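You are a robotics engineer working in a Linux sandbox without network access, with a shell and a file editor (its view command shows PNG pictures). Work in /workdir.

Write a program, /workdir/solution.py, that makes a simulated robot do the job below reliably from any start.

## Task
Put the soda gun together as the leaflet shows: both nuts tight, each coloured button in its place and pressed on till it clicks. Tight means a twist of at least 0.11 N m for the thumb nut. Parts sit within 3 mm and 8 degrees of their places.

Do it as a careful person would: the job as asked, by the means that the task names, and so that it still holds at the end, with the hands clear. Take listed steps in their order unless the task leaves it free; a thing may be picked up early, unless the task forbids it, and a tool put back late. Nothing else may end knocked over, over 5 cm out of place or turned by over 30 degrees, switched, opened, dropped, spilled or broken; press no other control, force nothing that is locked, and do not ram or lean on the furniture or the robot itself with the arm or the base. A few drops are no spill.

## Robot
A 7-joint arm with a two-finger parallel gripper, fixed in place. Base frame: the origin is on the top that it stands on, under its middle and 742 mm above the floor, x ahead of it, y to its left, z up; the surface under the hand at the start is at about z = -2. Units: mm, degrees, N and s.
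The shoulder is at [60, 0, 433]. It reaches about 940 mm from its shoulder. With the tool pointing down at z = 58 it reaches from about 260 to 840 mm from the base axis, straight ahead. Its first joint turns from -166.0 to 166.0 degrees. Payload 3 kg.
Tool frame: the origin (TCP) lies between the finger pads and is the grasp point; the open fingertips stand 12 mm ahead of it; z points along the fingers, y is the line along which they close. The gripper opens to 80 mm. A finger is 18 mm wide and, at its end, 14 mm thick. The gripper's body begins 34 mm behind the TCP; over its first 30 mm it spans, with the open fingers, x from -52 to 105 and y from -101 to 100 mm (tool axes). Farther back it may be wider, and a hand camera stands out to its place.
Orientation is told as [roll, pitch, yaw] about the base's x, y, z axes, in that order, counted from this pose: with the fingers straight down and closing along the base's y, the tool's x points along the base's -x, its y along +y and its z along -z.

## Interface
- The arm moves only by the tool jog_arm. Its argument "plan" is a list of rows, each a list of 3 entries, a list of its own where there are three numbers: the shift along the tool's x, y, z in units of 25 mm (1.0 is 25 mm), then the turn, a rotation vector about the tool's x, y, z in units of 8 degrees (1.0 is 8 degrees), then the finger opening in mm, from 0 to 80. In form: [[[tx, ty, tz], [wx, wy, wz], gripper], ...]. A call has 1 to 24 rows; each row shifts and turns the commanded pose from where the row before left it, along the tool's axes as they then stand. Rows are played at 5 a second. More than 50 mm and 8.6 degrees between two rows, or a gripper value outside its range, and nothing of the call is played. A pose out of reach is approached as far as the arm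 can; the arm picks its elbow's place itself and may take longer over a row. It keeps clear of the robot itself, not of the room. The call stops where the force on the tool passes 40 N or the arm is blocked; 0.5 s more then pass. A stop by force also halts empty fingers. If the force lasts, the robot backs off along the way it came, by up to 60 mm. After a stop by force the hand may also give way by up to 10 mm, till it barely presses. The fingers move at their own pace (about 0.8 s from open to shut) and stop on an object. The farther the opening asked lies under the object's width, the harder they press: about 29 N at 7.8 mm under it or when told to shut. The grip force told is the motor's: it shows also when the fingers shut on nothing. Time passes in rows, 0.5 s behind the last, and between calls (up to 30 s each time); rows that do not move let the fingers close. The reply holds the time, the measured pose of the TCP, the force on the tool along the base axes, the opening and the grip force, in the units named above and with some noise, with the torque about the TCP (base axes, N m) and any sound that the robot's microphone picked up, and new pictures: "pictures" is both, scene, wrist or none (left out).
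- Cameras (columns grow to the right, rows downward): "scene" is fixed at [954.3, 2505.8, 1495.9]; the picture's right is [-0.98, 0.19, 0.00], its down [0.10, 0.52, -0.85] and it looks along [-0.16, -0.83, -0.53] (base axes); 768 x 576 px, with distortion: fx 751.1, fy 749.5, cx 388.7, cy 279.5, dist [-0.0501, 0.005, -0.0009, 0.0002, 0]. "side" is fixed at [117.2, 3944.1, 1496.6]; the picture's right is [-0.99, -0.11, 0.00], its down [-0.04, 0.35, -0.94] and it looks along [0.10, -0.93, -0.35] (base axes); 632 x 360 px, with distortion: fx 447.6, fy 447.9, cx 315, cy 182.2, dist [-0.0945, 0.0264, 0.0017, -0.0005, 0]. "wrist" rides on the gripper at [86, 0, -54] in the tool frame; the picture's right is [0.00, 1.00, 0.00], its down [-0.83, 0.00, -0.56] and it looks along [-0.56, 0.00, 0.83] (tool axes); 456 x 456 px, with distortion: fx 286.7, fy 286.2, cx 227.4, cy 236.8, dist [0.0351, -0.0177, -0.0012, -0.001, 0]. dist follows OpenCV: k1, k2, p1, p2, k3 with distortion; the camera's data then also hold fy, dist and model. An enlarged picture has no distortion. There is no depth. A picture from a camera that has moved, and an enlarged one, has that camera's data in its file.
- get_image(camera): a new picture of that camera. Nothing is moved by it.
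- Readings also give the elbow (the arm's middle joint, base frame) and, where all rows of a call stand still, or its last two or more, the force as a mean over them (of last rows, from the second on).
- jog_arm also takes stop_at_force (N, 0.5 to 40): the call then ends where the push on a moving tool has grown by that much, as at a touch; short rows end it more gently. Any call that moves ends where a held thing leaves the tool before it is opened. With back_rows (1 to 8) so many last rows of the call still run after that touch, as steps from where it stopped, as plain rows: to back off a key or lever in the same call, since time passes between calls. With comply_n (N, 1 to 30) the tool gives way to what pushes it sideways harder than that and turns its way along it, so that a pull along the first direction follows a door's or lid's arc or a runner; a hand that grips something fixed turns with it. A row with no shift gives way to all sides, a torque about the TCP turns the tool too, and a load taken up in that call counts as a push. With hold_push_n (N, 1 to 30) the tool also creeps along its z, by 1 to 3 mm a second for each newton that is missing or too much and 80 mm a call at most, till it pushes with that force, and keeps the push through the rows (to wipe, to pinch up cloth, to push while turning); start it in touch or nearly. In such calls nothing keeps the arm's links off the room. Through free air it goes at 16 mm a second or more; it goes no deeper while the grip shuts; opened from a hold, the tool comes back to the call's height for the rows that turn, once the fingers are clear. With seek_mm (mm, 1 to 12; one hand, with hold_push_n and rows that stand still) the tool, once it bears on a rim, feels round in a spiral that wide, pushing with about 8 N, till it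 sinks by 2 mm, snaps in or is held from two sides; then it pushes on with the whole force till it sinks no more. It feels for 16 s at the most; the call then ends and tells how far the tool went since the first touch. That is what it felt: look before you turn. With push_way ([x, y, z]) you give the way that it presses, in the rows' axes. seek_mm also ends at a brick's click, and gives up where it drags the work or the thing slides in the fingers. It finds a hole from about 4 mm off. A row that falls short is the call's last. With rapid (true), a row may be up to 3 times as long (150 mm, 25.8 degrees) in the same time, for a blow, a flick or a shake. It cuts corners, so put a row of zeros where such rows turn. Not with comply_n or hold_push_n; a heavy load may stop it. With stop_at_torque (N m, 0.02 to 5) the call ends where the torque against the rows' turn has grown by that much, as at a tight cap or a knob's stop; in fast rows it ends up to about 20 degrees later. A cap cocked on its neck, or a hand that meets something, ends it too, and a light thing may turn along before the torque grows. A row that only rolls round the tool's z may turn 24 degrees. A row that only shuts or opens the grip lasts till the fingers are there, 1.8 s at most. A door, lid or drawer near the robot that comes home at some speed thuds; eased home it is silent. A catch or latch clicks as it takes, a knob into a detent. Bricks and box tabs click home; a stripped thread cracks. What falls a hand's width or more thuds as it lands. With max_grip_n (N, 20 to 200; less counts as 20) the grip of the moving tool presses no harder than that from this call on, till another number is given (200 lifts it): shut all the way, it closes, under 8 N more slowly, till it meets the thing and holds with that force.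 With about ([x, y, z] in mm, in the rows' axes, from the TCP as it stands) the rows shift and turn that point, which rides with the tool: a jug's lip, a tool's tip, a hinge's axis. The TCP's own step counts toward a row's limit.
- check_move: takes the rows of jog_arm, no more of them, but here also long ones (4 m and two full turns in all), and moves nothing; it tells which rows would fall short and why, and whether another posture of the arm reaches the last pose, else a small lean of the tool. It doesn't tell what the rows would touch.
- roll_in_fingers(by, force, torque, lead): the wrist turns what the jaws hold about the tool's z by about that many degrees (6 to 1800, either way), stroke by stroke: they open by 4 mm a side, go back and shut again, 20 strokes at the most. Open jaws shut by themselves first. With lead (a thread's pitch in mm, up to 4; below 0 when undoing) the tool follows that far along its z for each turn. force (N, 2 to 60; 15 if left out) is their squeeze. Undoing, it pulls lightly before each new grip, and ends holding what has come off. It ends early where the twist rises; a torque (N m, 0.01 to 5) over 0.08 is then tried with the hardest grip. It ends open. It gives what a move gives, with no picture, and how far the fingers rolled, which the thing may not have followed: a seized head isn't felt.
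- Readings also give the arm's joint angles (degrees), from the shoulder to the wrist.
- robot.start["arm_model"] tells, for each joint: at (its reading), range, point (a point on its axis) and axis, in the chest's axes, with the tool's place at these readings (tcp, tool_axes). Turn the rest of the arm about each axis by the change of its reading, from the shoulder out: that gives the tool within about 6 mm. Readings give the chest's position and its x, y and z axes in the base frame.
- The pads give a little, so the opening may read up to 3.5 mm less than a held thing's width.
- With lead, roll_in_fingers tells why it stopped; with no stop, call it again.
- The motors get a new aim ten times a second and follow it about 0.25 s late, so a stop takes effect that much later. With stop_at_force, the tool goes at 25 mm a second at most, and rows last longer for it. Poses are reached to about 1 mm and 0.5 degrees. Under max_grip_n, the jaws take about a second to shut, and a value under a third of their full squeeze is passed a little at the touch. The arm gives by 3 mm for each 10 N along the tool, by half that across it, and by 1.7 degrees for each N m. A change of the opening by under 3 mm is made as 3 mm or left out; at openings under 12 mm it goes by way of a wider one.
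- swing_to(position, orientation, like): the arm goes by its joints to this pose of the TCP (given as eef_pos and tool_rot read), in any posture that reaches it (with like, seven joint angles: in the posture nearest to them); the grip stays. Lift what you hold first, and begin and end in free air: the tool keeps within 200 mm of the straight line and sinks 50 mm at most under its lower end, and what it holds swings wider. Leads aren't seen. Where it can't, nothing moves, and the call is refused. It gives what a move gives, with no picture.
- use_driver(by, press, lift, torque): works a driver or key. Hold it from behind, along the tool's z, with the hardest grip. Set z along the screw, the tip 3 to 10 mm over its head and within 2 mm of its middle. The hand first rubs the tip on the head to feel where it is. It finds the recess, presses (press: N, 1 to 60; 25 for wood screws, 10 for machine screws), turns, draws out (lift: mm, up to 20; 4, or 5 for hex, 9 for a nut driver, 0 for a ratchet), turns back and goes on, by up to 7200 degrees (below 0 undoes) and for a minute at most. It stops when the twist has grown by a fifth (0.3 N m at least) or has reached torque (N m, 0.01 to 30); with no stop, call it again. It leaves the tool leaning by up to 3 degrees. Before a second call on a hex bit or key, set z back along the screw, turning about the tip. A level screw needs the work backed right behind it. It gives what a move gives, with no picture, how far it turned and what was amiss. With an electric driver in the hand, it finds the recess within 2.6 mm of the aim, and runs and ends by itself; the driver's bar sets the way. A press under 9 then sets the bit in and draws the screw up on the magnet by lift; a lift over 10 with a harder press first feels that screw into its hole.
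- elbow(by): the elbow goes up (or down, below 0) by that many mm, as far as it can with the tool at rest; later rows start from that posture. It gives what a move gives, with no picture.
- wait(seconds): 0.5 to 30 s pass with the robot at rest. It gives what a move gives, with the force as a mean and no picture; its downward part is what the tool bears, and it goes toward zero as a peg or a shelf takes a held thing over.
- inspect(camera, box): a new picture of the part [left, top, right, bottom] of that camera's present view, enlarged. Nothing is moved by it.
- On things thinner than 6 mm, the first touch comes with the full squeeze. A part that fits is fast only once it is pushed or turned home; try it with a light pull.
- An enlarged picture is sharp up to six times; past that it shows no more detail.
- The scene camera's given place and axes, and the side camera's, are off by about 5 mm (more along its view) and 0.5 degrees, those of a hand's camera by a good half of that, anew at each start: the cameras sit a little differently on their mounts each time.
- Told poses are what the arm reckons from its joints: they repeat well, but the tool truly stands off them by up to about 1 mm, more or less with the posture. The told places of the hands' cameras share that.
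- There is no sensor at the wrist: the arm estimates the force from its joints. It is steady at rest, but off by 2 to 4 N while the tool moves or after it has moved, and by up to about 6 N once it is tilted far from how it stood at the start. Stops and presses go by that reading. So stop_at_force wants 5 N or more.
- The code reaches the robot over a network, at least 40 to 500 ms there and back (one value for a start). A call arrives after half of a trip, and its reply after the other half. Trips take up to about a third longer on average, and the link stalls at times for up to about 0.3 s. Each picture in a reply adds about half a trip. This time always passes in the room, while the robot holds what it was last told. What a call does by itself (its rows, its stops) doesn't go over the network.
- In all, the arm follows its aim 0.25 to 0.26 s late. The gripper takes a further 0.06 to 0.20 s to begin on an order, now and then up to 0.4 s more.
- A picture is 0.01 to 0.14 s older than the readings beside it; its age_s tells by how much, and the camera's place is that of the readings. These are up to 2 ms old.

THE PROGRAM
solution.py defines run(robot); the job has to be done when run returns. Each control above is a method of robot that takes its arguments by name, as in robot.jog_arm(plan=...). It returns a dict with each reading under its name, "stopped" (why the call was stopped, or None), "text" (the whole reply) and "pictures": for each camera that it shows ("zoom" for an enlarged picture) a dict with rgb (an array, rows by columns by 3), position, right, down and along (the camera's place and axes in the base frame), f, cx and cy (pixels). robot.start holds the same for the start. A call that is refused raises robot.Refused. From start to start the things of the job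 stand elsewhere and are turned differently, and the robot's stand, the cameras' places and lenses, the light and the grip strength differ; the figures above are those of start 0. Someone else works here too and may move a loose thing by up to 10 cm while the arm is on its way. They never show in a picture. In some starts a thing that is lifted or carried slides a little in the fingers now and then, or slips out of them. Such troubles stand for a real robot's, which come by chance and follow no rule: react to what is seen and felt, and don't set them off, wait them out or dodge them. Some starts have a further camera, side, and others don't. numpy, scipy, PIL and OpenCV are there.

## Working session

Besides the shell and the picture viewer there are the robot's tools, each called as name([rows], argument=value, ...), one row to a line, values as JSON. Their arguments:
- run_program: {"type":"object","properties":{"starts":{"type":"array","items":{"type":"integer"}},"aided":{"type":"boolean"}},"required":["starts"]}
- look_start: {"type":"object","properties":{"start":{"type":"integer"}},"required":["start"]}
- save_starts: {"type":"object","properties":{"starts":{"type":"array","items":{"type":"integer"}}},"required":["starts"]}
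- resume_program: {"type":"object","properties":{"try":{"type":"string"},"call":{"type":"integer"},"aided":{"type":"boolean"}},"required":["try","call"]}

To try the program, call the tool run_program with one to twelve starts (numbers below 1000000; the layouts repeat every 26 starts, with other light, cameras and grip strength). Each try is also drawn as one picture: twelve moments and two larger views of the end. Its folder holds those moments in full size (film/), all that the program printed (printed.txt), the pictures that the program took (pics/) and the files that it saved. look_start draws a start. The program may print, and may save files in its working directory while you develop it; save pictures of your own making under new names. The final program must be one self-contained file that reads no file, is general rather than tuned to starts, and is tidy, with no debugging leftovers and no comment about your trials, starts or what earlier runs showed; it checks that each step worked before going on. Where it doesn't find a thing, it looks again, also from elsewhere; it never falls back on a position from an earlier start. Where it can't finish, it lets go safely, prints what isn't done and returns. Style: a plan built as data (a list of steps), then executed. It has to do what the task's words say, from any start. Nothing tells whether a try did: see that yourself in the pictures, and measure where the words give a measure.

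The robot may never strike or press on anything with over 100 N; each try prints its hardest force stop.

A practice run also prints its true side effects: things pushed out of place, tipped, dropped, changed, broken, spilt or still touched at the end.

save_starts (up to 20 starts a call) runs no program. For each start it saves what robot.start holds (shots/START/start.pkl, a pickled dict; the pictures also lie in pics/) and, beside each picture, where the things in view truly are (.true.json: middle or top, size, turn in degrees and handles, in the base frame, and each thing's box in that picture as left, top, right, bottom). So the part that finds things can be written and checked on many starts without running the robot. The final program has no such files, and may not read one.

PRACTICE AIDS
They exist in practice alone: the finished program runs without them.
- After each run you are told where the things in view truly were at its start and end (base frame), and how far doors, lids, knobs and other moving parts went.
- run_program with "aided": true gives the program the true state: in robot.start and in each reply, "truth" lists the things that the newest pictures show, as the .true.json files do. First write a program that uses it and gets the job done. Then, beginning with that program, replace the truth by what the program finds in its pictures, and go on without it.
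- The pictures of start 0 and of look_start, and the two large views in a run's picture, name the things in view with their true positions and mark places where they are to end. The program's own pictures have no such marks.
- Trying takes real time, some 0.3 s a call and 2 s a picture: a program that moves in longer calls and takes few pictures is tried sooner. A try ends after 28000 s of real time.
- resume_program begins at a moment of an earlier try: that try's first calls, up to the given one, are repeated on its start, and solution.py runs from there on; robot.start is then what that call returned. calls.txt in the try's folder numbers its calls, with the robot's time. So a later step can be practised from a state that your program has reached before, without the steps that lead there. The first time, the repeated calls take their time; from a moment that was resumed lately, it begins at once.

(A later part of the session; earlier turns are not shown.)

View /workdir/tmp/a.png

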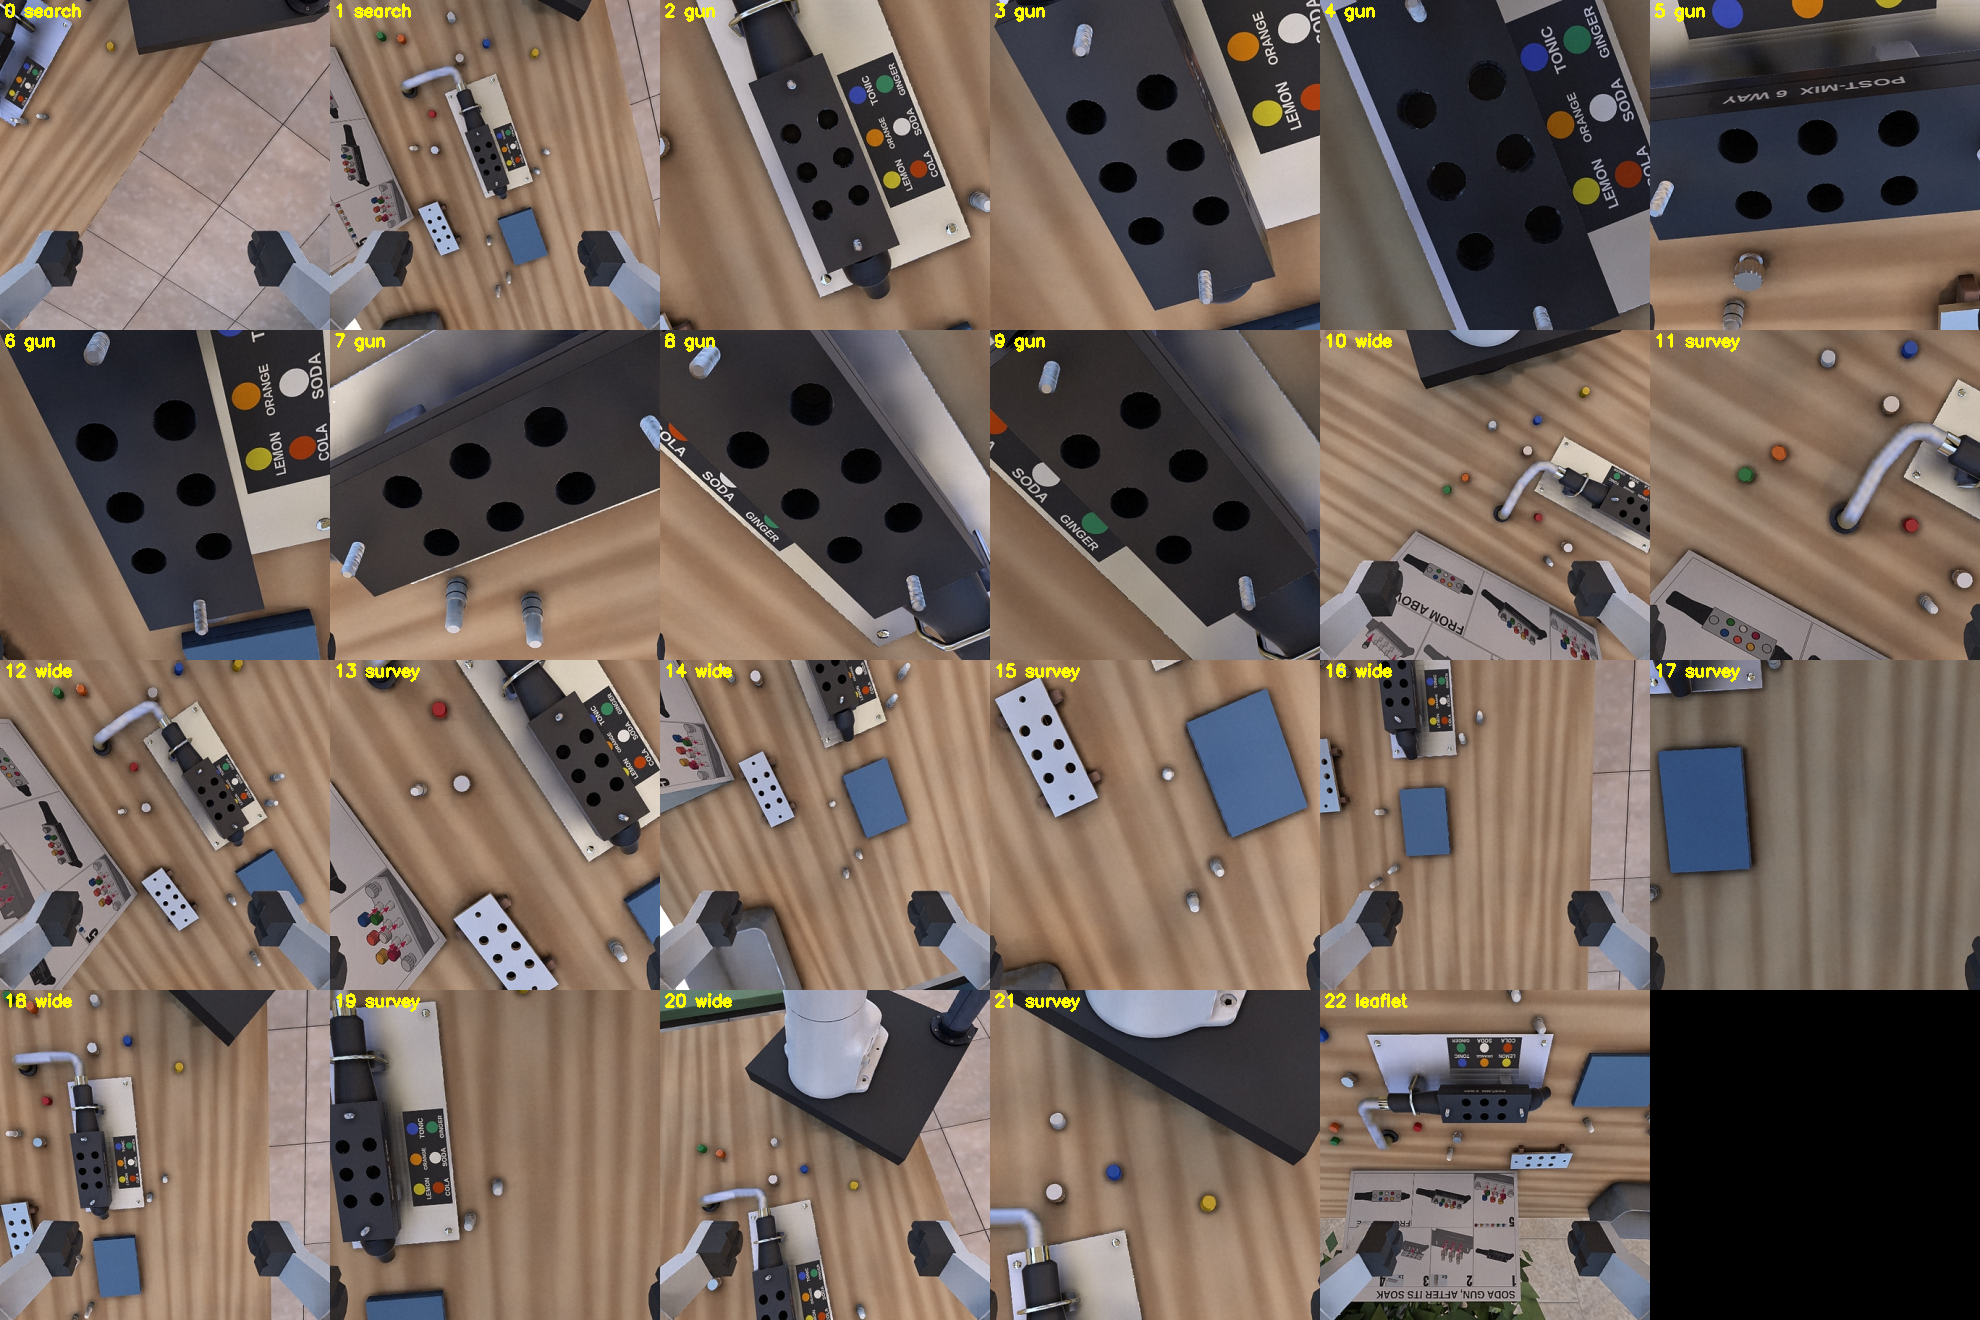

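run_program(starts=[0,1,2,3,4,5,6,7,8,9,10,12], aided=true)

```text
start 0: the program ran to its end; ended at 50 s after 41 calls; force stops 0; side effects: none; picture: runs/009_start0/film.png
truly, at the start (base frame, mm): valve middle [632.0, 416.0, 16.0], turned 126.0 degrees; valve middle [520.0, 474.0, 16.0], turned 172.0 degrees; valve middle [469.0, 642.0, 16.0], turned -37.0 degrees; valve middle [538.0, 188.0, 16.0], turned 121.0 degrees; valve middle [292.0, 264.0, 16.0], turned -176.0 degrees; valve middle [436.0, 318.0, 19.0], turned -65.0 degrees; button plate middle [694.0, 355.0, 14.0], turned -116.0 degrees; thumb nut middle [346.0, 393.0, 8.0], turned -31.0 degrees; thumb nut middle [371.0, 10.0, 8.0], turned -76.0 degrees; red button middle [619.0, 146.0, 5.0], turned 176.0 degrees; white button middle [352.0, 62.0, 5.0], turned -130.0 degrees; green button middle [402.0, 365.0, 5.0], turned 43.0 degrees; blue button middle [546.0, 81.0, 5.0], turned -50.0 degrees; leaflet middle [772.0, 62.0, 141.0], turned -134.0 degrees
truly, at the end (base frame, mm): valve middle [632.0, 416.0, 16.0], turned 126.0 degrees; valve middle [520.0, 474.0, 16.0], turned 172.0 degrees; valve middle [469.0, 642.0, 16.0], turned -37.0 degrees; valve middle [538.0, 188.0, 16.0], turned 121.0 degrees; valve middle [292.0, 264.0, 16.0], turned -176.0 degrees; valve middle [436.0, 318.0, 19.0], turned -65.0 degrees; button plate middle [694.0, 355.0, 14.0], turned -116.0 degrees; thumb nut middle [346.0, 393.0, 8.0], turned -31.0 degrees; thumb nut middle [371.0, 10.0, 8.0], turned -76.0 degrees; red button middle [619.0, 146.0, 5.0], turned 176.0 degrees; white button middle [352.0, 62.0, 5.0], turned -130.0 degrees; green button middle [402.0, 365.0, 5.0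], turned 43.0 degrees; blue button middle [546.0, 81.0, 5.0], turned -50.0 degrees; valve stand middle [605.0, 499.0, 5.0], turned -132.0 degrees; plate rest middle [694.0, 355.0, 5.0], turned -116.0 degrees

start 1: the program ran to its end; ended at 4 s after 5 calls; force stops 0; side effects: none; picture: runs/009_start1/film.png
truly, at the start (base frame, mm): valve middle [438.0, 210.0, 14.0], turned -165.0 degrees; valve middle [544.0, 349.0, 11.0], turned -120.0 degrees; valve middle [433.0, 435.0, 11.0], turned 174.0 degrees; valve middle [567.0, 401.0, 11.0], turned 19.0 degrees; valve middle [318.0, 226.0, 11.0], turned -169.0 degrees; valve middle [380.0, 325.0, 11.0], turned -82.0 degrees; button plate middle [696.0, 196.0, 9.0], turned -121.0 degrees; thumb nut middle [323.0, -107.0, 2.0], turned -100.0 degrees; thumb nut middle [434.0, 310.0, 2.0], turned 169.0 degrees; red button middle [531.0, 18.0, -1.0], turned 148.0 degrees; yellow button middle [547.0, 122.0, -1.0], turned 45.0 degrees; white button middle [260.0, -139.0, -1.0], turned -19.0 degrees; orange button middle [501.0, -94.0, -1.0], turned -12.0 degrees; green button middle [456.0, -109.0, -1.0], turned 146.0 degrees; blue button middle [496.0, -17.0, -1.0], turned -123.0 degrees
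truly, at the end (base frame, mm): valve middle [438.0, 210.0, 14.0], turned -165.0 degrees; valve middle [544.0, 349.0, 11.0], turned -120.0 degrees; valve middle [433.0, 435.0, 11.0], turned 174.0 degrees; valve middle [567.0, 401.0, 11.0], turned 19.0 degrees; valve middle [318.0, 226.0, 11.0], turned -169.0 degrees; valve middle [380.0, 325.0, 11.0], turned -82.0 degrees; button plate middle [696.0, 196.0, 9.0], turned -121.0 degrees; thumb nut middle [323.0, -107.0, 2.0], turned -100.0 degrees; thumb nut middle [434.0, 310.0, 2.0], turned 169.0 degrees; red button middle [531.0, 18.0, -1.0], turned 148.0 degrees; yellow button middle [547.0, 122.0, -1.0], turned 45.0 degrees; white button middle [260.0, -139.0, -1.0], turned -19.0 degrees; orange button middle [501.0, -94.0, -1.0], turned -12.0 degrees; green button middle [456.0, -109.0, -1.0], turned 146.0 degrees; blue button middle [496.0, -17.0, -1.0], turned -123.0 degrees; plate rest middle [696.0, 196.0, 0.0], turned -121.0 degrees
FAIL 'NoneType' object has no attribute 'origin'

start 2: the program ran to its end; ended at 58 s after 41 calls; force stops 0; side effects: none; picture: runs/009_start2/film.png
truly, at the start (base frame, mm): valve middle [470.0, 340.0, 11.0], turned -104.0 degrees; valve middle [481.0, 71.0, 11.0], turned 111.0 degrees; valve middle [587.0, 75.0, 11.0], turned -179.0 degrees; valve middle [415.0, 270.0, 14.0], turned -123.0 degrees; valve middle [723.0, 432.0, 11.0], turned 48.0 degrees; button plate middle [627.0, 273.0, 10.0], turned -115.0 degrees; thumb nut middle [323.0, 302.0, 2.0], turned 87.0 degrees; thumb nut middle [270.0, 279.0, 2.0], turned -43.0 degrees; red button middle [498.0, 126.0, -1.0], turned 146.0 degrees; yellow button middle [442.0, -45.0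, -1.0], turned 1.0 degrees; white button middle [482.0, 167.0, -1.0], turned -114.0 degrees; orange button middle [353.0, -63.0, -1.0], turned 6.0 degrees; leaflet middle [687.0, -11.0, 116.0], turned -133.0 degrees
truly, at the end (base frame, mm): valve middle [515.0, 198.0, 11.0], turned -128.0 degrees; valve middle [470.0, 340.0, 11.0], turned -104.0 degrees; valve middle [481.0, 71.0, 11.0], turned 111.0 degrees; valve middle [587.0, 75.0, 11.0], turned -179.0 degrees; valve middle [415.0, 270.0, 14.0], turned -123.0 degrees; valve middle [723.0, 432.0, 11.0], turned 48.0 degrees; button plate middle [627.0, 273.0, 10.0], turned -115.0 degrees; thumb nut middle [323.0, 302.0, 2.0], turned 87.0 degrees; thumb nut middle [270.0, 279.0, 2.0], turned -43.0 degrees; red button middle [498.0, 126.0, -1.0], turned 146.0 degrees; yellow button middle [442.0, -45.0, -1.0], turned 1.0 degrees; white button middle [482.0, 167.0, -1.0], turned -114.0 degrees; orange button middle [353.0, -63.0, -1.0], turned 6.0 degrees; green button middle [270.0, -154.0, -1.0], turned 146.0 degrees; blue button middle [256.0, 222.0, -1.0], turned -177.0 degrees; valve stand middle [559.0, 390.0, 0.0], turned -132.0 degrees

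start 3: the program ran to its end; ended at 54 s after 41 calls; force stops 0; side effects: none; picture: runs/009_start3/film.png
truly, at the start (base frame, mm): valve middle [304.0, 123.0, 20.0], turned 88.0 degrees; valve middle [399.0, 287.0, 17.0], turned 96.0 degrees; valve middle [229.0, 178.0, 17.0], turned -87.0 degrees; valve middle [413.0, 327.0, 17.0], turned -105.0 degrees; valve middle [294.0, 206.0, 20.0], turned -53.0 degrees; valve middle [82.0, 344.0, 17.0], turned 131.0 degrees; button plate middle [212.0, 304.0, 17.0], turned 5.0 degrees; thumb nut middle [560.0, 84.0, 9.0], turned -109.0 degrees; thumb nut middle [335.0, 312.0, 9.0], turned -146.0 degrees; red button middle [734.0, 188.0, 6.0], turned -148.0 degrees; yellow button middle [574.0, 342.0, 6.0], turned -79.0 degrees; white button middle [375.0, 43.0, 6.0], turned -171.0 degrees; orange button middle [729.0, 310.0, 6.0], turned -121.0 degrees; green button middle [479.0, 310.0, 6.0], turned -85.0 degrees; blue button middle [388.0, 1.0, 6.0], turned -110.0 degrees; leaflet middle [365.0, 507.0, 139.0], turned 2.0 degrees
truly, at the end (base frame, mm): valve middle [304.0, 123.0, 20.0], turned 88.0 degrees; valve middle [399.0, 287.0, 17.0], turned 96.0 degrees; valve middle [229.0, 178.0, 17.0], turned -87.0 degrees; valve middle [413.0, 327.0, 17.0], turned -105.0 degrees; valve middle [294.0, 206.0, 20.0], turned -53.0 degrees; valve middle [82.0, 344.0, 17.0], turned 131.0 degrees; button plate middle [212.0, 304.0, 17.0], turned 5.0 degrees; thumb nut middle [560.0, 84.0, 9.0], turned -109.0 degrees; thumb nut middle [335.0, 312.0, 9.0], turned -146.0 degrees; red button middle [734.0, 188.0, 6.0], turned -148.0 degrees; yellow button middle [574.0, 342.0, 6.0], turned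 -79.0 degrees; white button middle [375.0, 43.0, 6.0], turned -171.0 degrees; orange button middle [729.0, 310.0, 6.0], turned -121.0 degrees; green button middle [479.0, 310.0, 6.0], turned -85.0 degrees; blue button middle [388.0, 1.0, 6.0], turned -110.0 degrees; valve stand middle [131.0, 163.0, 6.0], turned -1.0 degrees

start 4: the program ran to its end; ended at 60 s after 41 calls; force stops 0; side effects: none; picture: runs/009_start4/film.png
truly, at the start (base frame, mm): valve middle [168.0, 355.0, 10.0], turned -178.0 degrees; valve middle [498.0, 371.0, 10.0], turned -144.0 degrees; valve middle [459.0, 294.0, 10.0], turned 86.0 degrees; valve middle [416.0, 101.0, 10.0], turned 92.0 degrees; valve middle [464.0, 333.0, 10.0], turned 115.0 degrees; valve middle [403.0, 183.0, 13.0], turned -34.0 degrees; button plate middle [305.0, 333.0, 8.0], turned -5.0 degrees; thumb nut middle [297.0, 62.0, 1.0], turned -71.0 degrees; thumb nut middle [793.0, 231.0, 1.0], turned 40.0 degrees; red button middle [798.0, 337.0, -2.0], turned -124.0 degrees; yellow button middle [534.0, 378.0, -2.0], turned 78.0 degrees; white button middle [727.0, 92.0, -2.0], turned 102.0 degrees; orange button middle [518.0, 54.0, -2.0], turned -49.0 degrees; green button middle [552.0, 99.0, -2.0], turned -9.0 degrees; blue button middle [514.0, 322.0, -2.0], turned 132.0 degrees
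truly, at the end (base frame, mm):

start 5: the program ran to its end; ended at 53 s after 41 calls; force stops 0; side effects: none; picture: runs/009_start5/film.png
truly, at the start (base frame, mm): valve middle [646.0, 321.0, 18.0], turned -63.0 degrees; valve middle [494.0, 376.0, 18.0], turned -112.0 degrees; valve middle [721.0, 478.0, 18.0], turned -20.0 degrees; valve middle [372.0, 515.0, 18.0], turned -166.0 degrees; valve middle [649.0, 138.0, 18.0], turned -30.0 degrees; valve middle [401.0, 412.0, 18.0], turned 89.0 degrees; button plate middle [687.0, 244.0, 18.0], turned -112.0 degrees; thumb nut middle [565.0, 183.0, 9.0], turned -149.0 degrees; thumb nut middle [240.0, 62.0, 9.0], turned -132.0 degrees; red button middle [336.0, -124.0, 6.0], turned -29.0 degrees; yellow button middle [498.0, -13.0, 6.0], turned -37.0 degrees; white button middle [340.0, -13.0, 6.0], turned 52.0 degrees; orange button middle [423.0, 56.0, 6.0], turned 176.0 degrees; green button middle [282.0, -17.0, 6.0], turned 16.0 degrees; blue button middle [351.0, 296.0, 6.0], turned 25.0 degrees; leaflet middle [707.0, -33.0, 127.0], turned -130.0 degrees
truly, at the end (base frame, mm):

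start 6: the program ran to its end; ended at 60 s after 43 calls; force stops 0; side effects: none; picture: runs/009_start6/film.png
truly, at the start (base frame, mm): valve middle [652.0, 455.0, 10.0], turned -176.0 degrees; valve middle [868.0, 174.0, 10.0], turned -105.0 degrees; valve middle [706.0, 221.0, 10.0], turned -61.0 degrees; valve middle [641.0, 310.0, 13.0], turned 75.0 degrees; valve middle [654.0, 381.0, 10.0], turned 34.0 degrees; valve middle [792.0, 138.0, 10.0], turned -120.0 degrees; button plate middle [682.0, 141.0, 8.0], turned -158.0 degrees; thumb nut middle [474.0, 461.0, 1.0], turned 110.0 degrees; thumb nut middle [567.0, 410.0, 1.0], turned 113.0 degrees; red button middle [275.0, 209.0, -2.0], turned -42.0 degrees; yellow button middle [543.0, 137.0, -2.0], turned 1.0 degrees; white button middle [387.0, 101.0, -2.0], turned 133.0 degrees; orange button middle [319.0, 305.0, -2.0], turned -118.0 degrees; green button middle [281.0, 146.0, -2.0], turned -37.0 degrees; blue button middle [507.0, 157.0, -2.0], turned -35.0 degrees
truly, at the end (base frame, mm): valve middle [652.0, 455.0, 10.0], turned -176.0 degrees; valve middle [868.0, 174.0, 10.0], turned -105.0 degrees; valve middle [706.0, 221.0, 10.0], turned -61.0 degrees; valve middle [641.0, 310.0, 13.0], turned 75.0 degrees; valve middle [654.0, 381.0, 10.0], turned 34.0 degrees; valve middle [792.0, 138.0, 10.0], turned -120.0 degrees; button plate middle [682.0, 141.0, 8.0], turned -158.0 degrees; thumb nut middle [474.0, 461.0, 1.0], turned 110.0 degrees; thumb nut middle [567.0, 410.0, 1.0], turned 113.0 degrees; red button middle [275.0, 209.0, -2.0], turned -42.0 degrees; yellow button middle [543.0, 137.0, -2.0], turned 1.0 degrees; white button middle [387.0, 101.0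, -2.0], turned 133.0 degrees; orange button middle [319.0, 305.0, -2.0], turned -118.0 degrees; green button middle [281.0, 146.0, -2.0], turned -37.0 degrees; blue button middle [507.0, 157.0, -2.0], turned -35.0 degrees; plate rest middle [682.0, 141.0, -2.0], turned -158.0 degrees

start 7: the program ran to its end; ended at 47 s after 41 calls; force stops 0; side effects: none; picture: runs/009_start7/film.png
truly, at the start (base frame, mm): valve middle [608.0, 565.0, 9.0], turned 133.0 degrees; valve middle [530.0, 412.0, 9.0], turned -167.0 degrees; valve middle [622.0, 299.0, 9.0], turned 91.0 degrees; valve middle [504.0, 82.0, 9.0], turned 23.0 degrees; valve middle [378.0, 450.0, 9.0], turned 82.0 degrees; valve middle [409.0, 312.0, 9.0], turned 126.0 degrees; button plate middle [698.0, 271.0, 8.0], turned -115.0 degrees; thumb nut middle [392.0, 30.0, 1.0], turned 54.0 degrees; thumb nut middle [440.0, -58.0, 1.0], turned -173.0 degrees; red button middle [590.0, 109.0, -2.0], turned -84.0 degrees; yellow button middle [326.0, 107.0, -2.0], turned 144.0 degrees; white button middle [443.0, -176.0, -2.0], turned 55.0 degrees; orange button middle [334.0, 317.0, -2.0], turned -95.0 degrees; green button middle [456.0, -118.0, -2.0], turned 120.0 degrees; blue button middle [519.0, 121.0, -2.0], turned -106.0 degrees; leaflet middle [762.0, 54.0, 116.0], turned -121.0 degrees
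truly, at the end (base frame, mm):

start 8: the program ran to its end; ended at 58 s after 41 calls; force stops 0; side effects: none; picture: runs/009_start8/film.png
truly, at the start (base frame, mm): valve middle [750.0, 472.0, 10.0], turned 38.0 degrees; valve middle [352.0, 355.0, 10.0], turned -173.0 degrees; valve middle [548.0, 424.0, 10.0], turned -83.0 degrees; valve middle [752.0, 378.0, 10.0], turned 148.0 degrees; valve middle [553.0, 116.0, 10.0], turned -90.0 degrees; button plate middle [634.0, 260.0, 10.0], turned -162.0 degrees; thumb nut middle [749.0, 320.0, 2.0], turned 114.0 degrees; thumb nut middle [515.0, 43.0, 2.0], turned 57.0 degrees; red button middle [324.0, 310.0, -1.0], turned -80.0 degrees; yellow button middle [195.0, 271.0, -1.0], turned 146.0 degrees; white button middle [593.0, 164.0, -1.0], turned 106.0 degrees; orange button middle [447.0, -4.0, -1.0], turned 159.0 degrees; green button middle [296.0, 10.0, -1.0], turned -28.0 degrees; blue button middle [373.0, 9.0, -1.0], turned -138.0 degrees; plate rest middle [634.0, 260.0, 0.0], turned -162.0 degrees; leaflet middle [748.0, 46.0, 135.0], turned -134.0 degrees
truly, at the end (base frame, mm):

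start 9: the program ran to its end; ended at 49 s after 41 calls; force stops 0; side effects: none; picture: runs/009_start9/film.png
truly, at the start (base frame, mm): valve middle [386.0, -448.0, 16.0], turned -137.0 degrees; valve middle [242.0, -633.0, 16.0], turned -145.0 degrees; valve middle [149.0, -596.0, 16.0], turned 9.0 degrees; valve middle [291.0, -641.0, 16.0], turned -111.0 degrees; valve middle [422.0, -389.0, 16.0], turned -15.0 degrees; valve middle [293.0, -480.0, 19.0], turned 12.0 degrees; button plate middle [272.0, -725.0, 15.0], turned 138.0 degrees; thumb nut middle [370.0, -398.0, 8.0], turned -48.0 degrees; thumb nut middle [308.0, -389.0, 8.0], turned -99.0 degrees; red button middle [237.0, -290.0, 5.0], turned -19.0 degrees; yellow button middle [7.0, -513.0, 5.0], turned -42.0 degrees; white button middle [59.0, -418.0, 5.0], turned 8.0 degrees; orange button middle [52.0, -303.0, 5.0], turned -10.0 degrees; green button middle [46.0, -200.0, 5.0], turned 49.0 degrees; blue button middle [107.0, -551.0, 5.0], turned -33.0 degrees; leaflet middle [-45.0, -708.0, 127.0], turned 129.0 degrees
truly, at the end (base frame, mm):

start 10: the program ran to its end; ended at 55 s after 41 calls; force stops 0; side effects: none; picture: runs/009_start10/film.png
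truly, at the start (base frame, mm): valve middle [614.0, 515.0, 12.0], turned 143.0 degrees; valve middle [546.0, 158.0, 12.0], turned -159.0 degrees; valve middle [725.0, 385.0, 12.0], turned 85.0 degrees; valve middle [572.0, 225.0, 12.0], turned -73.0 degrees; valve middle [798.0, 371.0, 12.0], turned 58.0 degrees; valve middle [506.0, 496.0, 12.0], turned 28.0 degrees; button plate middle [672.0, 269.0, 10.0], turned -127.0 degrees; thumb nut middle [305.0, 213.0, 3.0], turned -179.0 degrees; thumb nut middle [656.0, 118.0, 3.0], turned -36.0 degrees; yellow button middle [592.0, 138.0, 0.0], turned 145.0 degrees; orange button middle [411.0, 60.0, 0.0], turned 149.0 degrees; blue button middle [506.0, 95.0, 0.0], turned -144.0 degrees; leaflet middle [685.0, -91.0, 116.0], turned -136.0 degrees
truly, at the end (base frame, mm): valve middle [614.0, 515.0, 12.0], turned 143.0 degrees; valve middle [546.0, 158.0, 12.0], turned -159.0 degrees; valve middle [725.0, 385.0, 12.0], turned 85.0 degrees; valve middle [572.0, 225.0, 12.0], turned -73.0 degrees; valve middle [798.0, 371.0, 12.0], turned 58.0 degrees; valve middle [506.0, 496.0, 12.0], turned 28.0 degrees; button plate middle [672.0, 269.0, 10.0], turned -127.0 degrees; thumb nut middle [305.0, 213.0, 3.0], turned -179.0 degrees; thumb nut middle [656.0, 118.0, 3.0], turned -36.0 degrees; red button middle [231.0, 122.0, 0.0], turned -131.0 degrees; yellow button middle [592.0, 138.0, 0.0], turned 145.0 degrees; white button middle [326.0, 62.0, 0.0], turned -144.0 degrees; orange button middle [411.0, 60.0, 0.0], turned 149.0 degrees; green button middle [248.0, 162.0, 0.0], turned -102.0 degrees; blue button middle [506.0, 95.0, 0.0], turned -144.0 degrees; valve stand middle [613.0, 399.0, 1.0], turned -130.0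 degrees

start 12: the program ran to its end; ended at 51 s after 41 calls; force stops 0; side effects: none; picture: runs/009_start12/film.png
truly, at the start (base frame, mm): 
truly, at the end (base frame, mm):
```

run_program(starts=[13,14,15,17,18,19,20,21,22,23,24,25], aided=true)

```text
start 13: the program ran to its end; ended at 61 s after 41 calls; force stops 0; side effects: none; picture: runs/010_start13/film.png
truly, at the start (base frame, mm): valve middle [846.0, 149.0, 16.0], turned -2.0 degrees; valve middle [800.0, 183.0, 16.0], turned 130.0 degrees; valve middle [860.0, 203.0, 16.0], turned -124.0 degrees; valve middle [540.0, 372.0, 16.0], turned -158.0 degrees; valve middle [747.0, 44.0, 16.0], turned -110.0 degrees; valve middle [644.0, 217.0, 16.0], turned 163.0 degrees; button plate middle [681.0, 121.0, 14.0], turned 164.0 degrees; thumb nut middle [576.0, 176.0, 8.0], turned 9.0 degrees; white button middle [417.0, 191.0, 5.0], turned 150.0 degrees; leaflet middle [482.0, -78.0, 121.0], turned 172.0 degrees; plate rest middle [681.0, 121.0, 5.0], turned 164.0 degrees
truly, at the end (base frame, mm): valve middle [846.0, 149.0, 16.0], turned -2.0 degrees; valve middle [800.0, 183.0, 16.0], turned 130.0 degrees; valve middle [860.0, 203.0, 16.0], turned -124.0 degrees; valve middle [540.0, 372.0, 16.0], turned -158.0 degrees; valve middle [747.0, 44.0, 16.0], turned -110.0 degrees; valve middle [644.0, 217.0, 16.0], turned 163.0 degrees; button plate middle [681.0, 121.0, 14.0], turned 164.0 degrees; thumb nut middle [576.0, 176.0, 8.0], turned 9.0 degrees; red button middle [330.0, 140.0, 5.0], turned 122.0 degrees; yellow button middle [317.0, 263.0, 5.0], turned 32.0 degrees; white button middle [417.0, 191.0, 5.0], turned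 150.0 degrees; blue button middle [333.0, 303.0, 5.0], turned 157.0 degrees; valve stand middle [812.0, 284.0, 5.0], turned -180.0 degrees; plate rest middle [681.0, 121.0, 5.0], turned 164.0 degrees

start 14: the program ran to its end; ended at 55 s after 43 calls; force stops 0; side effects: none; picture: runs/010_start14/film.png
truly, at the start (base frame, mm): valve middle [779.0, 364.0, 18.0], turned 72.0 degrees; valve middle [597.0, 94.0, 18.0], turned -122.0 degrees; valve middle [570.0, 392.0, 18.0], turned -114.0 degrees; valve middle [365.0, 122.0, 18.0], turned 130.0 degrees; valve middle [617.0, 403.0, 18.0], turned 133.0 degrees; valve middle [662.0, 118.0, 18.0], turned 2.0 degrees; button plate middle [543.0, 166.0, 16.0], turned 174.0 degrees; thumb nut middle [432.0, 395.0, 9.0], turned 99.0 degrees; thumb nut middle [189.0, 460.0, 9.0], turned 102.0 degrees; red button middle [316.0, 404.0, 6.0], turned -166.0 degrees; yellow button middle [186.0, 110.0, 6.0], turned 93.0 degrees; white button middle [420.0, 76.0, 6.0], turned -10.0 degrees; orange button middle [116.0, 394.0, 6.0], turned 102.0 degrees; green button middle [349.0, 157.0, 6.0], turned 168.0 degrees; blue button middle [407.0, 114.0, 6.0], turned 2.0 degrees
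truly, at the end (base frame, mm):

start 15: the program ran to its end; ended at 47 s after 41 calls; force stops 0; side effects: none; picture: runs/010_start15/film.png
truly, at the start (base frame, mm): valve middle [586.0, 469.0, 8.0], turned 142.0 degrees; valve middle [766.0, 435.0, 8.0], turned 42.0 degrees; valve middle [805.0, 301.0, 8.0], turned -116.0 degrees; valve middle [527.0, 66.0, 8.0], turned -70.0 degrees; valve middle [516.0, 322.0, 11.0], turned 27.0 degrees; valve middle [615.0, 304.0, -3.0], turned -46.0 degrees; button plate middle [694.0, 239.0, 7.0], turned -130.0 degrees; thumb nut middle [501.0, 16.0, 0.0], turned 103.0 degrees; thumb nut middle [631.0, 108.0, 0.0], turned 64.0 degrees; red button middle [371.0, 262.0, -3.0], turned -176.0 degrees; yellow button middle [492.0, 95.0, -3.0], turned 113.0 degrees; white button middle [316.0, 196.0, -3.0], turned -126.0 degrees; orange button middle [541.0, 126.0, -3.0], turned 53.0 degrees; green button middle [393.0, 311.0, -3.0], turned -67.0 degrees; blue button middle [201.0, -20.0, -3.0], turned -128.0 degrees
truly, at the end (base frame, mm):

start 17: the program ran to its end; ended at 73 s after 41 calls; force stops 0; side effects: none; picture: runs/010_start17/film.png
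truly, at the start (base frame, mm): valve middle [536.0, 552.0, 9.0], turned 21.0 degrees; valve middle [601.0, 206.0, 9.0], turned 143.0 degrees; valve middle [418.0, 238.0, 12.0], turned 0.0 degrees; valve middle [613.0, 152.0, 9.0], turned 6.0 degrees; valve middle [376.0, 401.0, 9.0], turned -50.0 degrees; valve middle [505.0, 221.0, 12.0], turned -89.0 degrees; button plate middle [733.0, 321.0, 8.0], turned -146.0 degrees; thumb nut middle [466.0, 418.0, 1.0], turned 146.0 degrees; thumb nut middle [407.0, 82.0, 1.0], turned -45.0 degrees; red button middle [384.0, -8.0, -2.0], turned -26.0 degrees; yellow button middle [469.0, 117.0, -2.0], turned 64.0 degrees; white button middle [523.0, 4.0, -2.0], turned -174.0 degrees; orange button middle [242.0, 323.0, -2.0], turned -166.0 degrees; green button middle [330.0, 123.0, -2.0], turned -31.0 degrees; blue button middle [437.0, 356.0, -2.0], turned 47.0 degrees; leaflet middle [755.0, -2.0, 126.0], turned -134.0 degrees
truly, at the end (base frame, mm): valve middle [536.0, 552.0, 9.0], turned 21.0 degrees; valve middle [601.0, 206.0, 9.0], turned 143.0 degrees; valve middle [418.0, 238.0, 12.0], turned 0.0 degrees; valve middle [613.0, 152.0, 9.0], turned 6.0 degrees; valve middle [376.0, 401.0, 9.0], turned -50.0 degrees; valve middle [505.0, 221.0, 12.0], turned -89.0 degrees; button plate middle [733.0, 321.0, 8.0], turned -146.0 degrees; thumb nut middle [466.0, 418.0, 1.0], turned 146.0 degrees; thumb nut middle [407.0, 82.0, 1.0], turned -45.0 degrees; red button middle [384.0, -8.0, -2.0], turned -26.0 degrees; yellow button middle [469.0, 117.0, -2.0], turned 64.0 degrees; white button middle [523.0, 4.0, -2.0], turned -174.0 degrees; orange button middle [242.0, 323.0, -2.0], turned -166.0 degrees; green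 button middle [330.0, 123.0, -2.0], turned -31.0 degrees; blue button middle [437.0, 356.0, -2.0], turned 47.0 degrees; valve stand middle [670.0, 480.0, -2.0], turned -130.0 degrees

start 18: the program ran to its end; ended at 50 s after 43 calls; force stops 0; side effects: none; picture: runs/010_start18/film.png
truly, at the start (base frame, mm): 
truly, at the end (base frame, mm):

start 19: the program ran to its end; ended at 55 s after 41 calls; force stops 0; side effects: none; picture: runs/010_start19/film.png
truly, at the start (base frame, mm): valve middle [191.0, 698.0, 11.0], turned -54.0 degrees; valve middle [182.0, 462.0, 14.0], turned 31.0 degrees; valve middle [405.0, 380.0, 11.0], turned 121.0 degrees; valve middle [387.0, 449.0, 11.0], turned -90.0 degrees; valve middle [349.0, 490.0, 11.0], turned 155.0 degrees; button plate middle [389.0, 615.0, 10.0], turned -65.0 degrees; thumb nut middle [438.0, 324.0, 2.0], turned -160.0 degrees; thumb nut middle [259.0, 235.0, 2.0], turned -88.0 degrees; red button middle [272.0, 106.0, -1.0], turned 157.0 degrees; yellow button middle [165.0, 263.0, -1.0], turned 151.0 degrees; white button middle [199.0, 154.0, -1.0], turned -170.0 degrees; orange button middle [349.0, 88.0, -1.0], turned 127.0 degrees; blue button middle [298.0, 162.0, -1.0], turned -92.0 degrees
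truly, at the end (base frame, mm): valve middle [191.0, 698.0, 11.0], turned -54.0 degrees; valve middle [182.0, 462.0, 14.0], turned 31.0 degrees; valve middle [405.0, 380.0, 11.0], turned 121.0 degrees; valve middle [387.0, 449.0, 11.0], turned -90.0 degrees; valve middle [349.0, 490.0, 11.0], turned 155.0 degrees; button plate middle [389.0, 615.0, 10.0], turned -65.0 degrees; thumb nut middle [438.0, 324.0, 2.0], turned -160.0 degrees; thumb nut middle [259.0, 235.0, 2.0], turned -88.0 degrees; yellow button middle [165.0, 263.0, -1.0], turned 151.0 degrees; orange button middle [349.0, 88.0, -1.0], turned 127.0 degrees; green button middle [433.0, 159.0, -1.0], turned 81.0 degrees; blue button middle [298.0, 162.0, -1.0], turned -92.0 degrees; valve stand middle [270.0, 702.0, 0.0], turned -96.0 degrees; plate rest middle [389.0, 615.0, 0.0], turned -65.0 degrees

start 20: the program ran to its end; ended at 59 s after 41 calls; force stops 0; side effects: none; picture: runs/010_start20/film.png
truly, at the start (base frame, mm): valve middle [166.0, 692.0, 10.0], turned 70.0 degrees; valve middle [433.0, 663.0, 10.0], turned 98.0 degrees; valve middle [447.0, 714.0, 10.0], turned -48.0 degrees; valve middle [165.0, 389.0, 10.0], turned -174.0 degrees; valve middle [198.0, 670.0, 10.0], turned -180.0 degrees; valve middle [403.0, 704.0, 10.0], turned -71.0 degrees; button plate middle [454.0, 529.0, 9.0], turned -65.0 degrees; thumb nut middle [141.0, 437.0, 1.0], turned -81.0 degrees; thumb nut middle [307.0, 195.0, 1.0], turned -2.0 degrees; red button middle [329.0, 133.0, -2.0], turned -76.0 degrees; yellow button middle [186.0, 246.0, -2.0], turned 70.0 degrees; white button middle [418.0, 424.0, -2.0], turned 38.0 degrees; orange button middle [227.0,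 244.0, -2.0], turned 63.0 degrees; green button middle [470.0, 286.0, -2.0], turned 160.0 degrees; blue button middle [377.0, 358.0, -2.0], turned -70.0 degrees
truly, at the end (base frame, mm):

start 21: the program ran to its end; ended at 57 s after 41 calls; force stops 0; side effects: none; picture: runs/010_start21/film.png
truly, at the start (base frame, mm): valve middle [865.0, 77.0, 10.0], turned -86.0 degrees; valve middle [564.0, 347.0, 10.0], turned 63.0 degrees; valve middle [723.0, 166.0, 10.0], turned 168.0 degrees; valve middle [567.0, 313.0, -2.0], turned -174.0 degrees; valve middle [623.0, 43.0, 10.0], turned 144.0 degrees; valve middle [672.0, 346.0, 10.0], turned 41.0 degrees; button plate middle [727.0, 81.0, 9.0], turned 156.0 degrees; thumb nut middle [481.0, 396.0, 2.0], turned 34.0 degrees; red button middle [523.0, 121.0, -1.0], turned 97.0 degrees; white button middle [568.0, 55.0, -1.0], turned 5.0 degrees; blue button middle [487.0, 45.0, -1.0], turned 159.0 degrees; leaflet middle [649.0, -146.0, 125.0], turned 175.0 degrees
truly, at the end (base frame, mm):

start 22: the program ran to its end; ended at 69 s after 41 calls; force stops 0; side effects: none; picture: runs/010_start22/film.png
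truly, at the start (base frame, mm): valve middle [574.0, -366.0, 16.0], turned 173.0 degrees; valve middle [392.0, -375.0, 16.0], turned -151.0 degrees; valve middle [441.0, -321.0, 16.0], turned 78.0 degrees; valve middle [538.0, -385.0, 16.0], turned -25.0 degrees; valve middle [566.0, -116.0, 16.0], turned 38.0 degrees; valve middle [864.0, -269.0, 16.0], turned 36.0 degrees; button plate middle [679.0, -331.0, 14.0], turned -173.0 degrees; thumb nut middle [481.0, -347.0, 7.0], turned -143.0 degrees; thumb nut middle [313.0, -379.0, 7.0], turned -124.0 degrees; red button middle [139.0, -304.0, 4.0], turned 66.0 degrees; yellow button middle [223.0, -102.0, 4.0], turned 47.0 degrees; white button middle [197.0, -254.0, 4.0], turned -76.0 degrees; orange button middle [539.0, -336.0, 4.0], turned 176.0 degrees; green button middle [219.0, -54.0, 4.0], turned 110.0 degrees; blue button middle [501.0, -405.0, 4.0], turned -153.0 degrees
truly, at the end (base frame, mm): valve middle [574.0, -366.0, 16.0], turned 173.0 degrees; valve middle [392.0, -375.0, 16.0], turned -151.0 degrees; valve middle [441.0, -321.0, 16.0], turned 78.0 degrees; valve middle [538.0, -385.0, 16.0], turned -25.0 degrees; valve middle [566.0, -116.0, 16.0], turned 38.0 degrees; valve middle [864.0, -269.0, 16.0], turned 36.0 degrees; button plate middle [679.0, -331.0, 14.0], turned -173.0 degrees; thumb nut middle [481.0, -347.0, 7.0], turned -143.0 degrees; thumb nut middle [313.0, -379.0, 7.0], turned -124.0 degrees; red button middle [139.0, -304.0, 4.0], turned 66.0 degrees; white button middle [197.0, -254.0, 4.0], turned -76.0 degrees; orange button middle [539.0, -336.0, 4.0], turned 176.0 degrees; green button middle [219.0, -54.0, 4.0], turned 110.0 degrees; blue button middle [501.0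, -405.0, 4.0], turned -153.0 degrees; valve stand middle [727.0, -231.0, 5.0], turned 180.0 degrees; plate rest middle [679.0, -331.0, 4.0], turned -173.0 degrees

start 23: the program ran to its end; ended at 54 s after 43 calls; force stops 0; side effects: none; picture: runs/010_start23/film.png
truly, at the start (base frame, mm): valve middle [782.0, 441.0, 10.0], turned -25.0 degrees; valve middle [528.0, 490.0, 10.0], turned 121.0 degrees; valve middle [488.0, 383.0, 13.0], turned -2.0 degrees; valve middle [506.0, 535.0, 10.0], turned -98.0 degrees; valve middle [613.0, 350.0, -2.0], turned 40.0 degrees; valve middle [433.0, 450.0, 10.0], turned -121.0 degrees; button plate middle [710.0, 368.0, 9.0], turned -103.0 degrees; thumb nut middle [509.0, 231.0, 1.0], turned -114.0 degrees; thumb nut middle [647.0, 224.0, 1.0], turned -50.0 degrees; red button middle [336.0, 202.0, -2.0], turned 47.0 degrees; yellow button middle [606.0, 267.0, -2.0], turned 102.0 degrees; white button middle [404.0, 70.0, -2.0], turned -160.0 degrees; orange button middle [643.0, 161.0, -2.0], turned -21.0 degrees; green button middle [179.0, 156.0, -2.0], turned 25.0 degrees; blue button middle [350.0, 14.0, -2.0], turned 116.0 degrees
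truly, at the end (base frame, mm): valve middle [782.0, 441.0, 10.0], turned -25.0 degrees; valve middle [528.0, 490.0, 10.0], turned 121.0 degrees; valve middle [488.0, 383.0, 13.0], turned -2.0 degrees; valve middle [506.0, 535.0, 10.0], turned -98.0 degrees; valve middle [613.0, 350.0, -2.0], turned 40.0 degrees; valve middle [433.0, 450.0, 10.0], turned -121.0 degrees; button plate middle [710.0, 368.0, 9.0], turned -103.0 degrees; thumb nut middle [509.0, 231.0, 1.0], turned -114.0 degrees; thumb nut middle [647.0, 224.0, 1.0], turned -50.0 degrees; red button middle [336.0, 202.0, -2.0], turned 47.0 degrees; yellow button middle [606.0, 267.0, -2.0], turned 102.0 degrees; white button middle [404.0, 70.0, -2.0], turned -160.0 degrees; orange button middle [643.0, 161.0, -2.0], turned -21.0 degrees; green button middle [179.0, 156.0, -2.0], turned 25.0 degrees; blue button middle [350.0, 14.0, -2.0], turned 116.0 degrees; valve stand middle [642.0, 517.0, -1.0], turned -130.0 degrees

start 24: the program ran to its end; ended at 46 s after 41 calls; force stops 0; side effects: none; picture: runs/010_start24/film.png
truly, at the start (base frame, mm): valve middle [139.0, 332.0, 17.0], turned -44.0 degrees; valve middle [378.0, 199.0, 20.0], turned 76.0 degrees; valve middle [538.0, 452.0, 17.0], turned 101.0 degrees; valve middle [412.0, 70.0, 17.0], turned -13.0 degrees; valve middle [199.0, 315.0, 17.0], turned -54.0 degrees; valve middle [525.0, 201.0, 20.0], turned 71.0 degrees; button plate middle [325.0, 362.0, 15.0], turned 22.0 degrees; thumb nut middle [495.0, 320.0, 8.0], turned -133.0 degrees; thumb nut middle [833.0, 289.0, 8.0], turned -63.0 degrees; red button middle [683.0, 277.0, 5.0], turned 129.0 degrees; yellow button middle [792.0, 111.0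, 5.0], turned -70.0 degrees; white button middle [732.0, 197.0, 5.0], turned -59.0 degrees; orange button middle [662.0, 179.0, 5.0], turned 120.0 degrees; green button middle [538.0, 354.0, 5.0], turned 133.0 degrees; blue button middle [505.0, 88.0, 5.0], turned 5.0 degrees
truly, at the end (base frame, mm): valve middle [139.0, 332.0, 17.0], turned -44.0 degrees; valve middle [378.0, 199.0, 20.0], turned 76.0 degrees; valve middle [538.0, 452.0, 17.0], turned 101.0 degrees; valve middle [412.0, 70.0, 17.0], turned -13.0 degrees; valve middle [199.0, 315.0, 17.0], turned -54.0 degrees; valve middle [525.0, 201.0, 20.0], turned 71.0 degrees; button plate middle [325.0, 362.0, 15.0], turned 22.0 degrees; thumb nut middle [495.0, 320.0, 8.0], turned -133.0 degrees; thumb nut middle [833.0, 289.0, 8.0], turned -63.0 degrees; red button middle [683.0, 277.0, 5.0], turned 129.0 degrees; yellow button middle [792.0, 111.0, 5.0], turned -70.0 degrees; white button middle [732.0, 197.0, 5.0], turned -59.0 degrees; orange button middle [662.0, 179.0, 5.0], turned 120.0 degrees; green button middle [538.0, 354.0, 5.0], turned 133.0 degrees; blue button middle [505.0, 88.0, 5.0], turned 5.0 degrees; plate rest middle [325.0, 362.0, 5.0], turned 22.0 degrees

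start 25: the program ran to its end; ended at 60 s after 41 calls; force stops 0; side effects: none; picture: runs/010_start25/film.png
truly, at the start (base frame, mm): valve middle [648.0, 418.0, 10.0], turned -144.0 degrees; valve middle [479.0, 283.0, 10.0], turned -84.0 degrees; valve middle [492.0, 29.0, 10.0], turned -3.0 degrees; valve middle [712.0, 82.0, 10.0], turned 145.0 degrees; valve middle [492.0, 362.0, 10.0], turned 10.0 degrees; valve middle [483.0, 166.0, 13.0], turned -18.0 degrees; button plate middle [651.0, 147.0, 9.0], turned -130.0 degrees; thumb nut middle [770.0, 142.0, 1.0], turned -153.0 degrees; thumb nut middle [281.0, -94.0, 1.0], turned 124.0 degrees; red button middle [560.0, 7.0, -2.0], turned -70.0 degrees; yellow button middle [244.0, 20.0, -2.0], turned 75.0 degrees; white button middle [307.0, -159.0, -2.0], turned -117.0 degrees; orange button middle [309.0, -241.0, -2.0], turned -88.0 degrees; green button middle [264.0, -31.0, -2.0], turned -22.0 degrees; blue button middle [474.0, -37.0, -2.0], turned -58.0 degrees; leaflet middle [769.0, -101.0, 124.0], turned -126.0 degrees
truly, at the end (base frame, mm): valve middle [648.0, 418.0, 10.0], turned -144.0 degrees; valve middle [479.0, 283.0, 10.0], turned -84.0 degrees; valve middle [492.0, 29.0, 10.0], turned -3.0 degrees; valve middle [712.0, 82.0, 10.0], turned 145.0 degrees; valve middle [492.0, 362.0, 10.0], turned 10.0 degrees; valve middle [483.0, 166.0, 13.0], turned -18.0 degrees; button plate middle [651.0, 147.0, 9.0], turned -130.0 degrees; thumb nut middle [770.0, 142.0, 1.0], turned -153.0 degrees; thumb nut middle [281.0, -94.0, 1.0], turned 124.0 degrees; red button middle [560.0, 7.0, -2.0], turned -70.0 degrees; yellow button middle [244.0, 20.0, -2.0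], turned 75.0 degrees; white button middle [307.0, -159.0, -2.0], turned -117.0 degrees; orange button middle [309.0, -241.0, -2.0], turned -88.0 degrees; green button middle [264.0, -31.0, -2.0], turned -22.0 degrees; blue button middle [474.0, -37.0, -2.0], turned -58.0 degrees; plate rest middle [651.0, 147.0, -1.0], turned -130.0 degrees
```

```bash
cd /workdir; grep -E 'MOUNT|Trouble|Error' runs/009*/dbg.txt runs/010*/dbg.txt | sed 's/runs.//; s/.dbg.txt//; s/Frame.origin=array//'
```

```text
009_start0:MOUNT [-0.03 -3.81 -1.29 -0.36  0.05 -0.08] ([501.66, 317.74,  66.52]), yaw=50.92956888796137)
009_start1:AttributeError: 'NoneType' object has no attribute 'origin'
009_start10:MOUNT [-0.11 -1.47  1.55  0.08  0.14 -0.24] ([472.42, 216.47,  63.21]), yaw=49.86269570621272)
009_start12:MOUNT [-0.22 -2.24 -3.49  0.05  0.04  0.07] ([ 177.25, -495.42,   60.88]), yaw=315.0371269296916)
009_start2:MOUNT [-0.86  0.22  2.73 -0.02 -0.12 -0.1 ] ([413.08, 211.32,  62.37]), yaw=48.23731151714336)
009_start3:MOUNT [-0.62 -1.74  3.71 -0.02 -0.17 -0.2 ] ([361.43, 167.64,  68.85]), yaw=178.6462085961789)
009_start4:MOUNT [-0.73 -1.41  2.39 -0.12  0.09 -0.07] ([455.18, 224.25,  61.61]), yaw=186.7387970089062)
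009_start5:MOUNT [-1.67 -0.51  3.96  0.25 -0.16 -0.02] ([460.85, 213.29,  68.55]), yaw=46.86168377837836)
009_start6:MOUNT [-3.34 -3.52 -2.1  -0.03 -0.04 -0.48] ([576.66, 260.57,  61.74]), yaw=-1.9822076594025195)
009_start7:MOUNT [ 1.44  3.76 -3.37 -0.02 -0.31  0.21] ([496.8 , 230.45,  62.26]), yaw=50.82690192547115)
009_start8:MOUNT [-2.27 -2.1   2.32  0.21 -0.24  0.38] ([499.12, 298.63,  62.2 ]), yaw=47.245672211978615)
009_start9:MOUNT [ 0.68 -0.44 -0.37 -0.17  0.28  0.09] ([ 271.7 , -519.71,   67.96]), yaw=319.2678496191264)
010_start13:MOUNT [ 3.44 -1.52  0.92 -0.21 -0.    0.04] ([582.13, 273.65,  68.2 ]), yaw=0.019995832130123695)
010_start14:MOUNT [-3.05 -1.4   4.62  0.02  0.12 -0.06] ([424.55, 269.41,  69.61]), yaw=4.109227741131482)
010_start15:MOUNT [-1.83  2.    4.21 -0.05 -0.11 -0.14] ([516.08, 224.64,  60.39]), yaw=45.19306102046634)
010_start17:MOUNT [ 0.27 -2.57  1.81  0.41  0.12  0.13] ([530.72, 296.85,  61.37]), yaw=50.125413245658606)
010_start18:MOUNT [ 0.94 -3.93  0.54 -0.02  0.17 -0.11] ([484.77, 167.37,  66.25]), yaw=48.973596520207884)
010_start19:MOUNT [-2.5   3.86  2.02  0.03  0.12 -0.03] ([257.71, 472.33,  62.51]), yaw=84.21072668319374)
010_start20:MOUNT [-1.6   0.22  5.38 -0.1  -0.12  0.27] ([301.29, 458.03,  63.03]), yaw=83.16377843965952)
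010_start21:MOUNT [-1.45  1.9  -2.3   0.09  0.03 -0.1 ] ([588.9 , 198.05,  62.55]), yaw=0.9291839210838979)
010_start22:MOUNT [ 1.01  1.06  5.16  0.07 -0.17 -0.05] ([ 497.33, -239.98,   68.32]), yaw=359.51802422046956)
010_start23:MOUNT [-2.3  -1.88  4.15 -0.26  0.06 -0.14] ([501.34, 334.25,  61.21]), yaw=50.41481015008482)
010_start24:MOUNT [ 0.18  1.43  6.15 -0.14  0.34  0.09] ([447.81, 254.34,  69.34]), yaw=179.97468908508816)
010_start25:MOUNT [-0.92  5.5  -3.87  0.38 -0.06  0.23] ([490.2 , 126.8 ,  62.24]), yaw=42.59778964895414)
```

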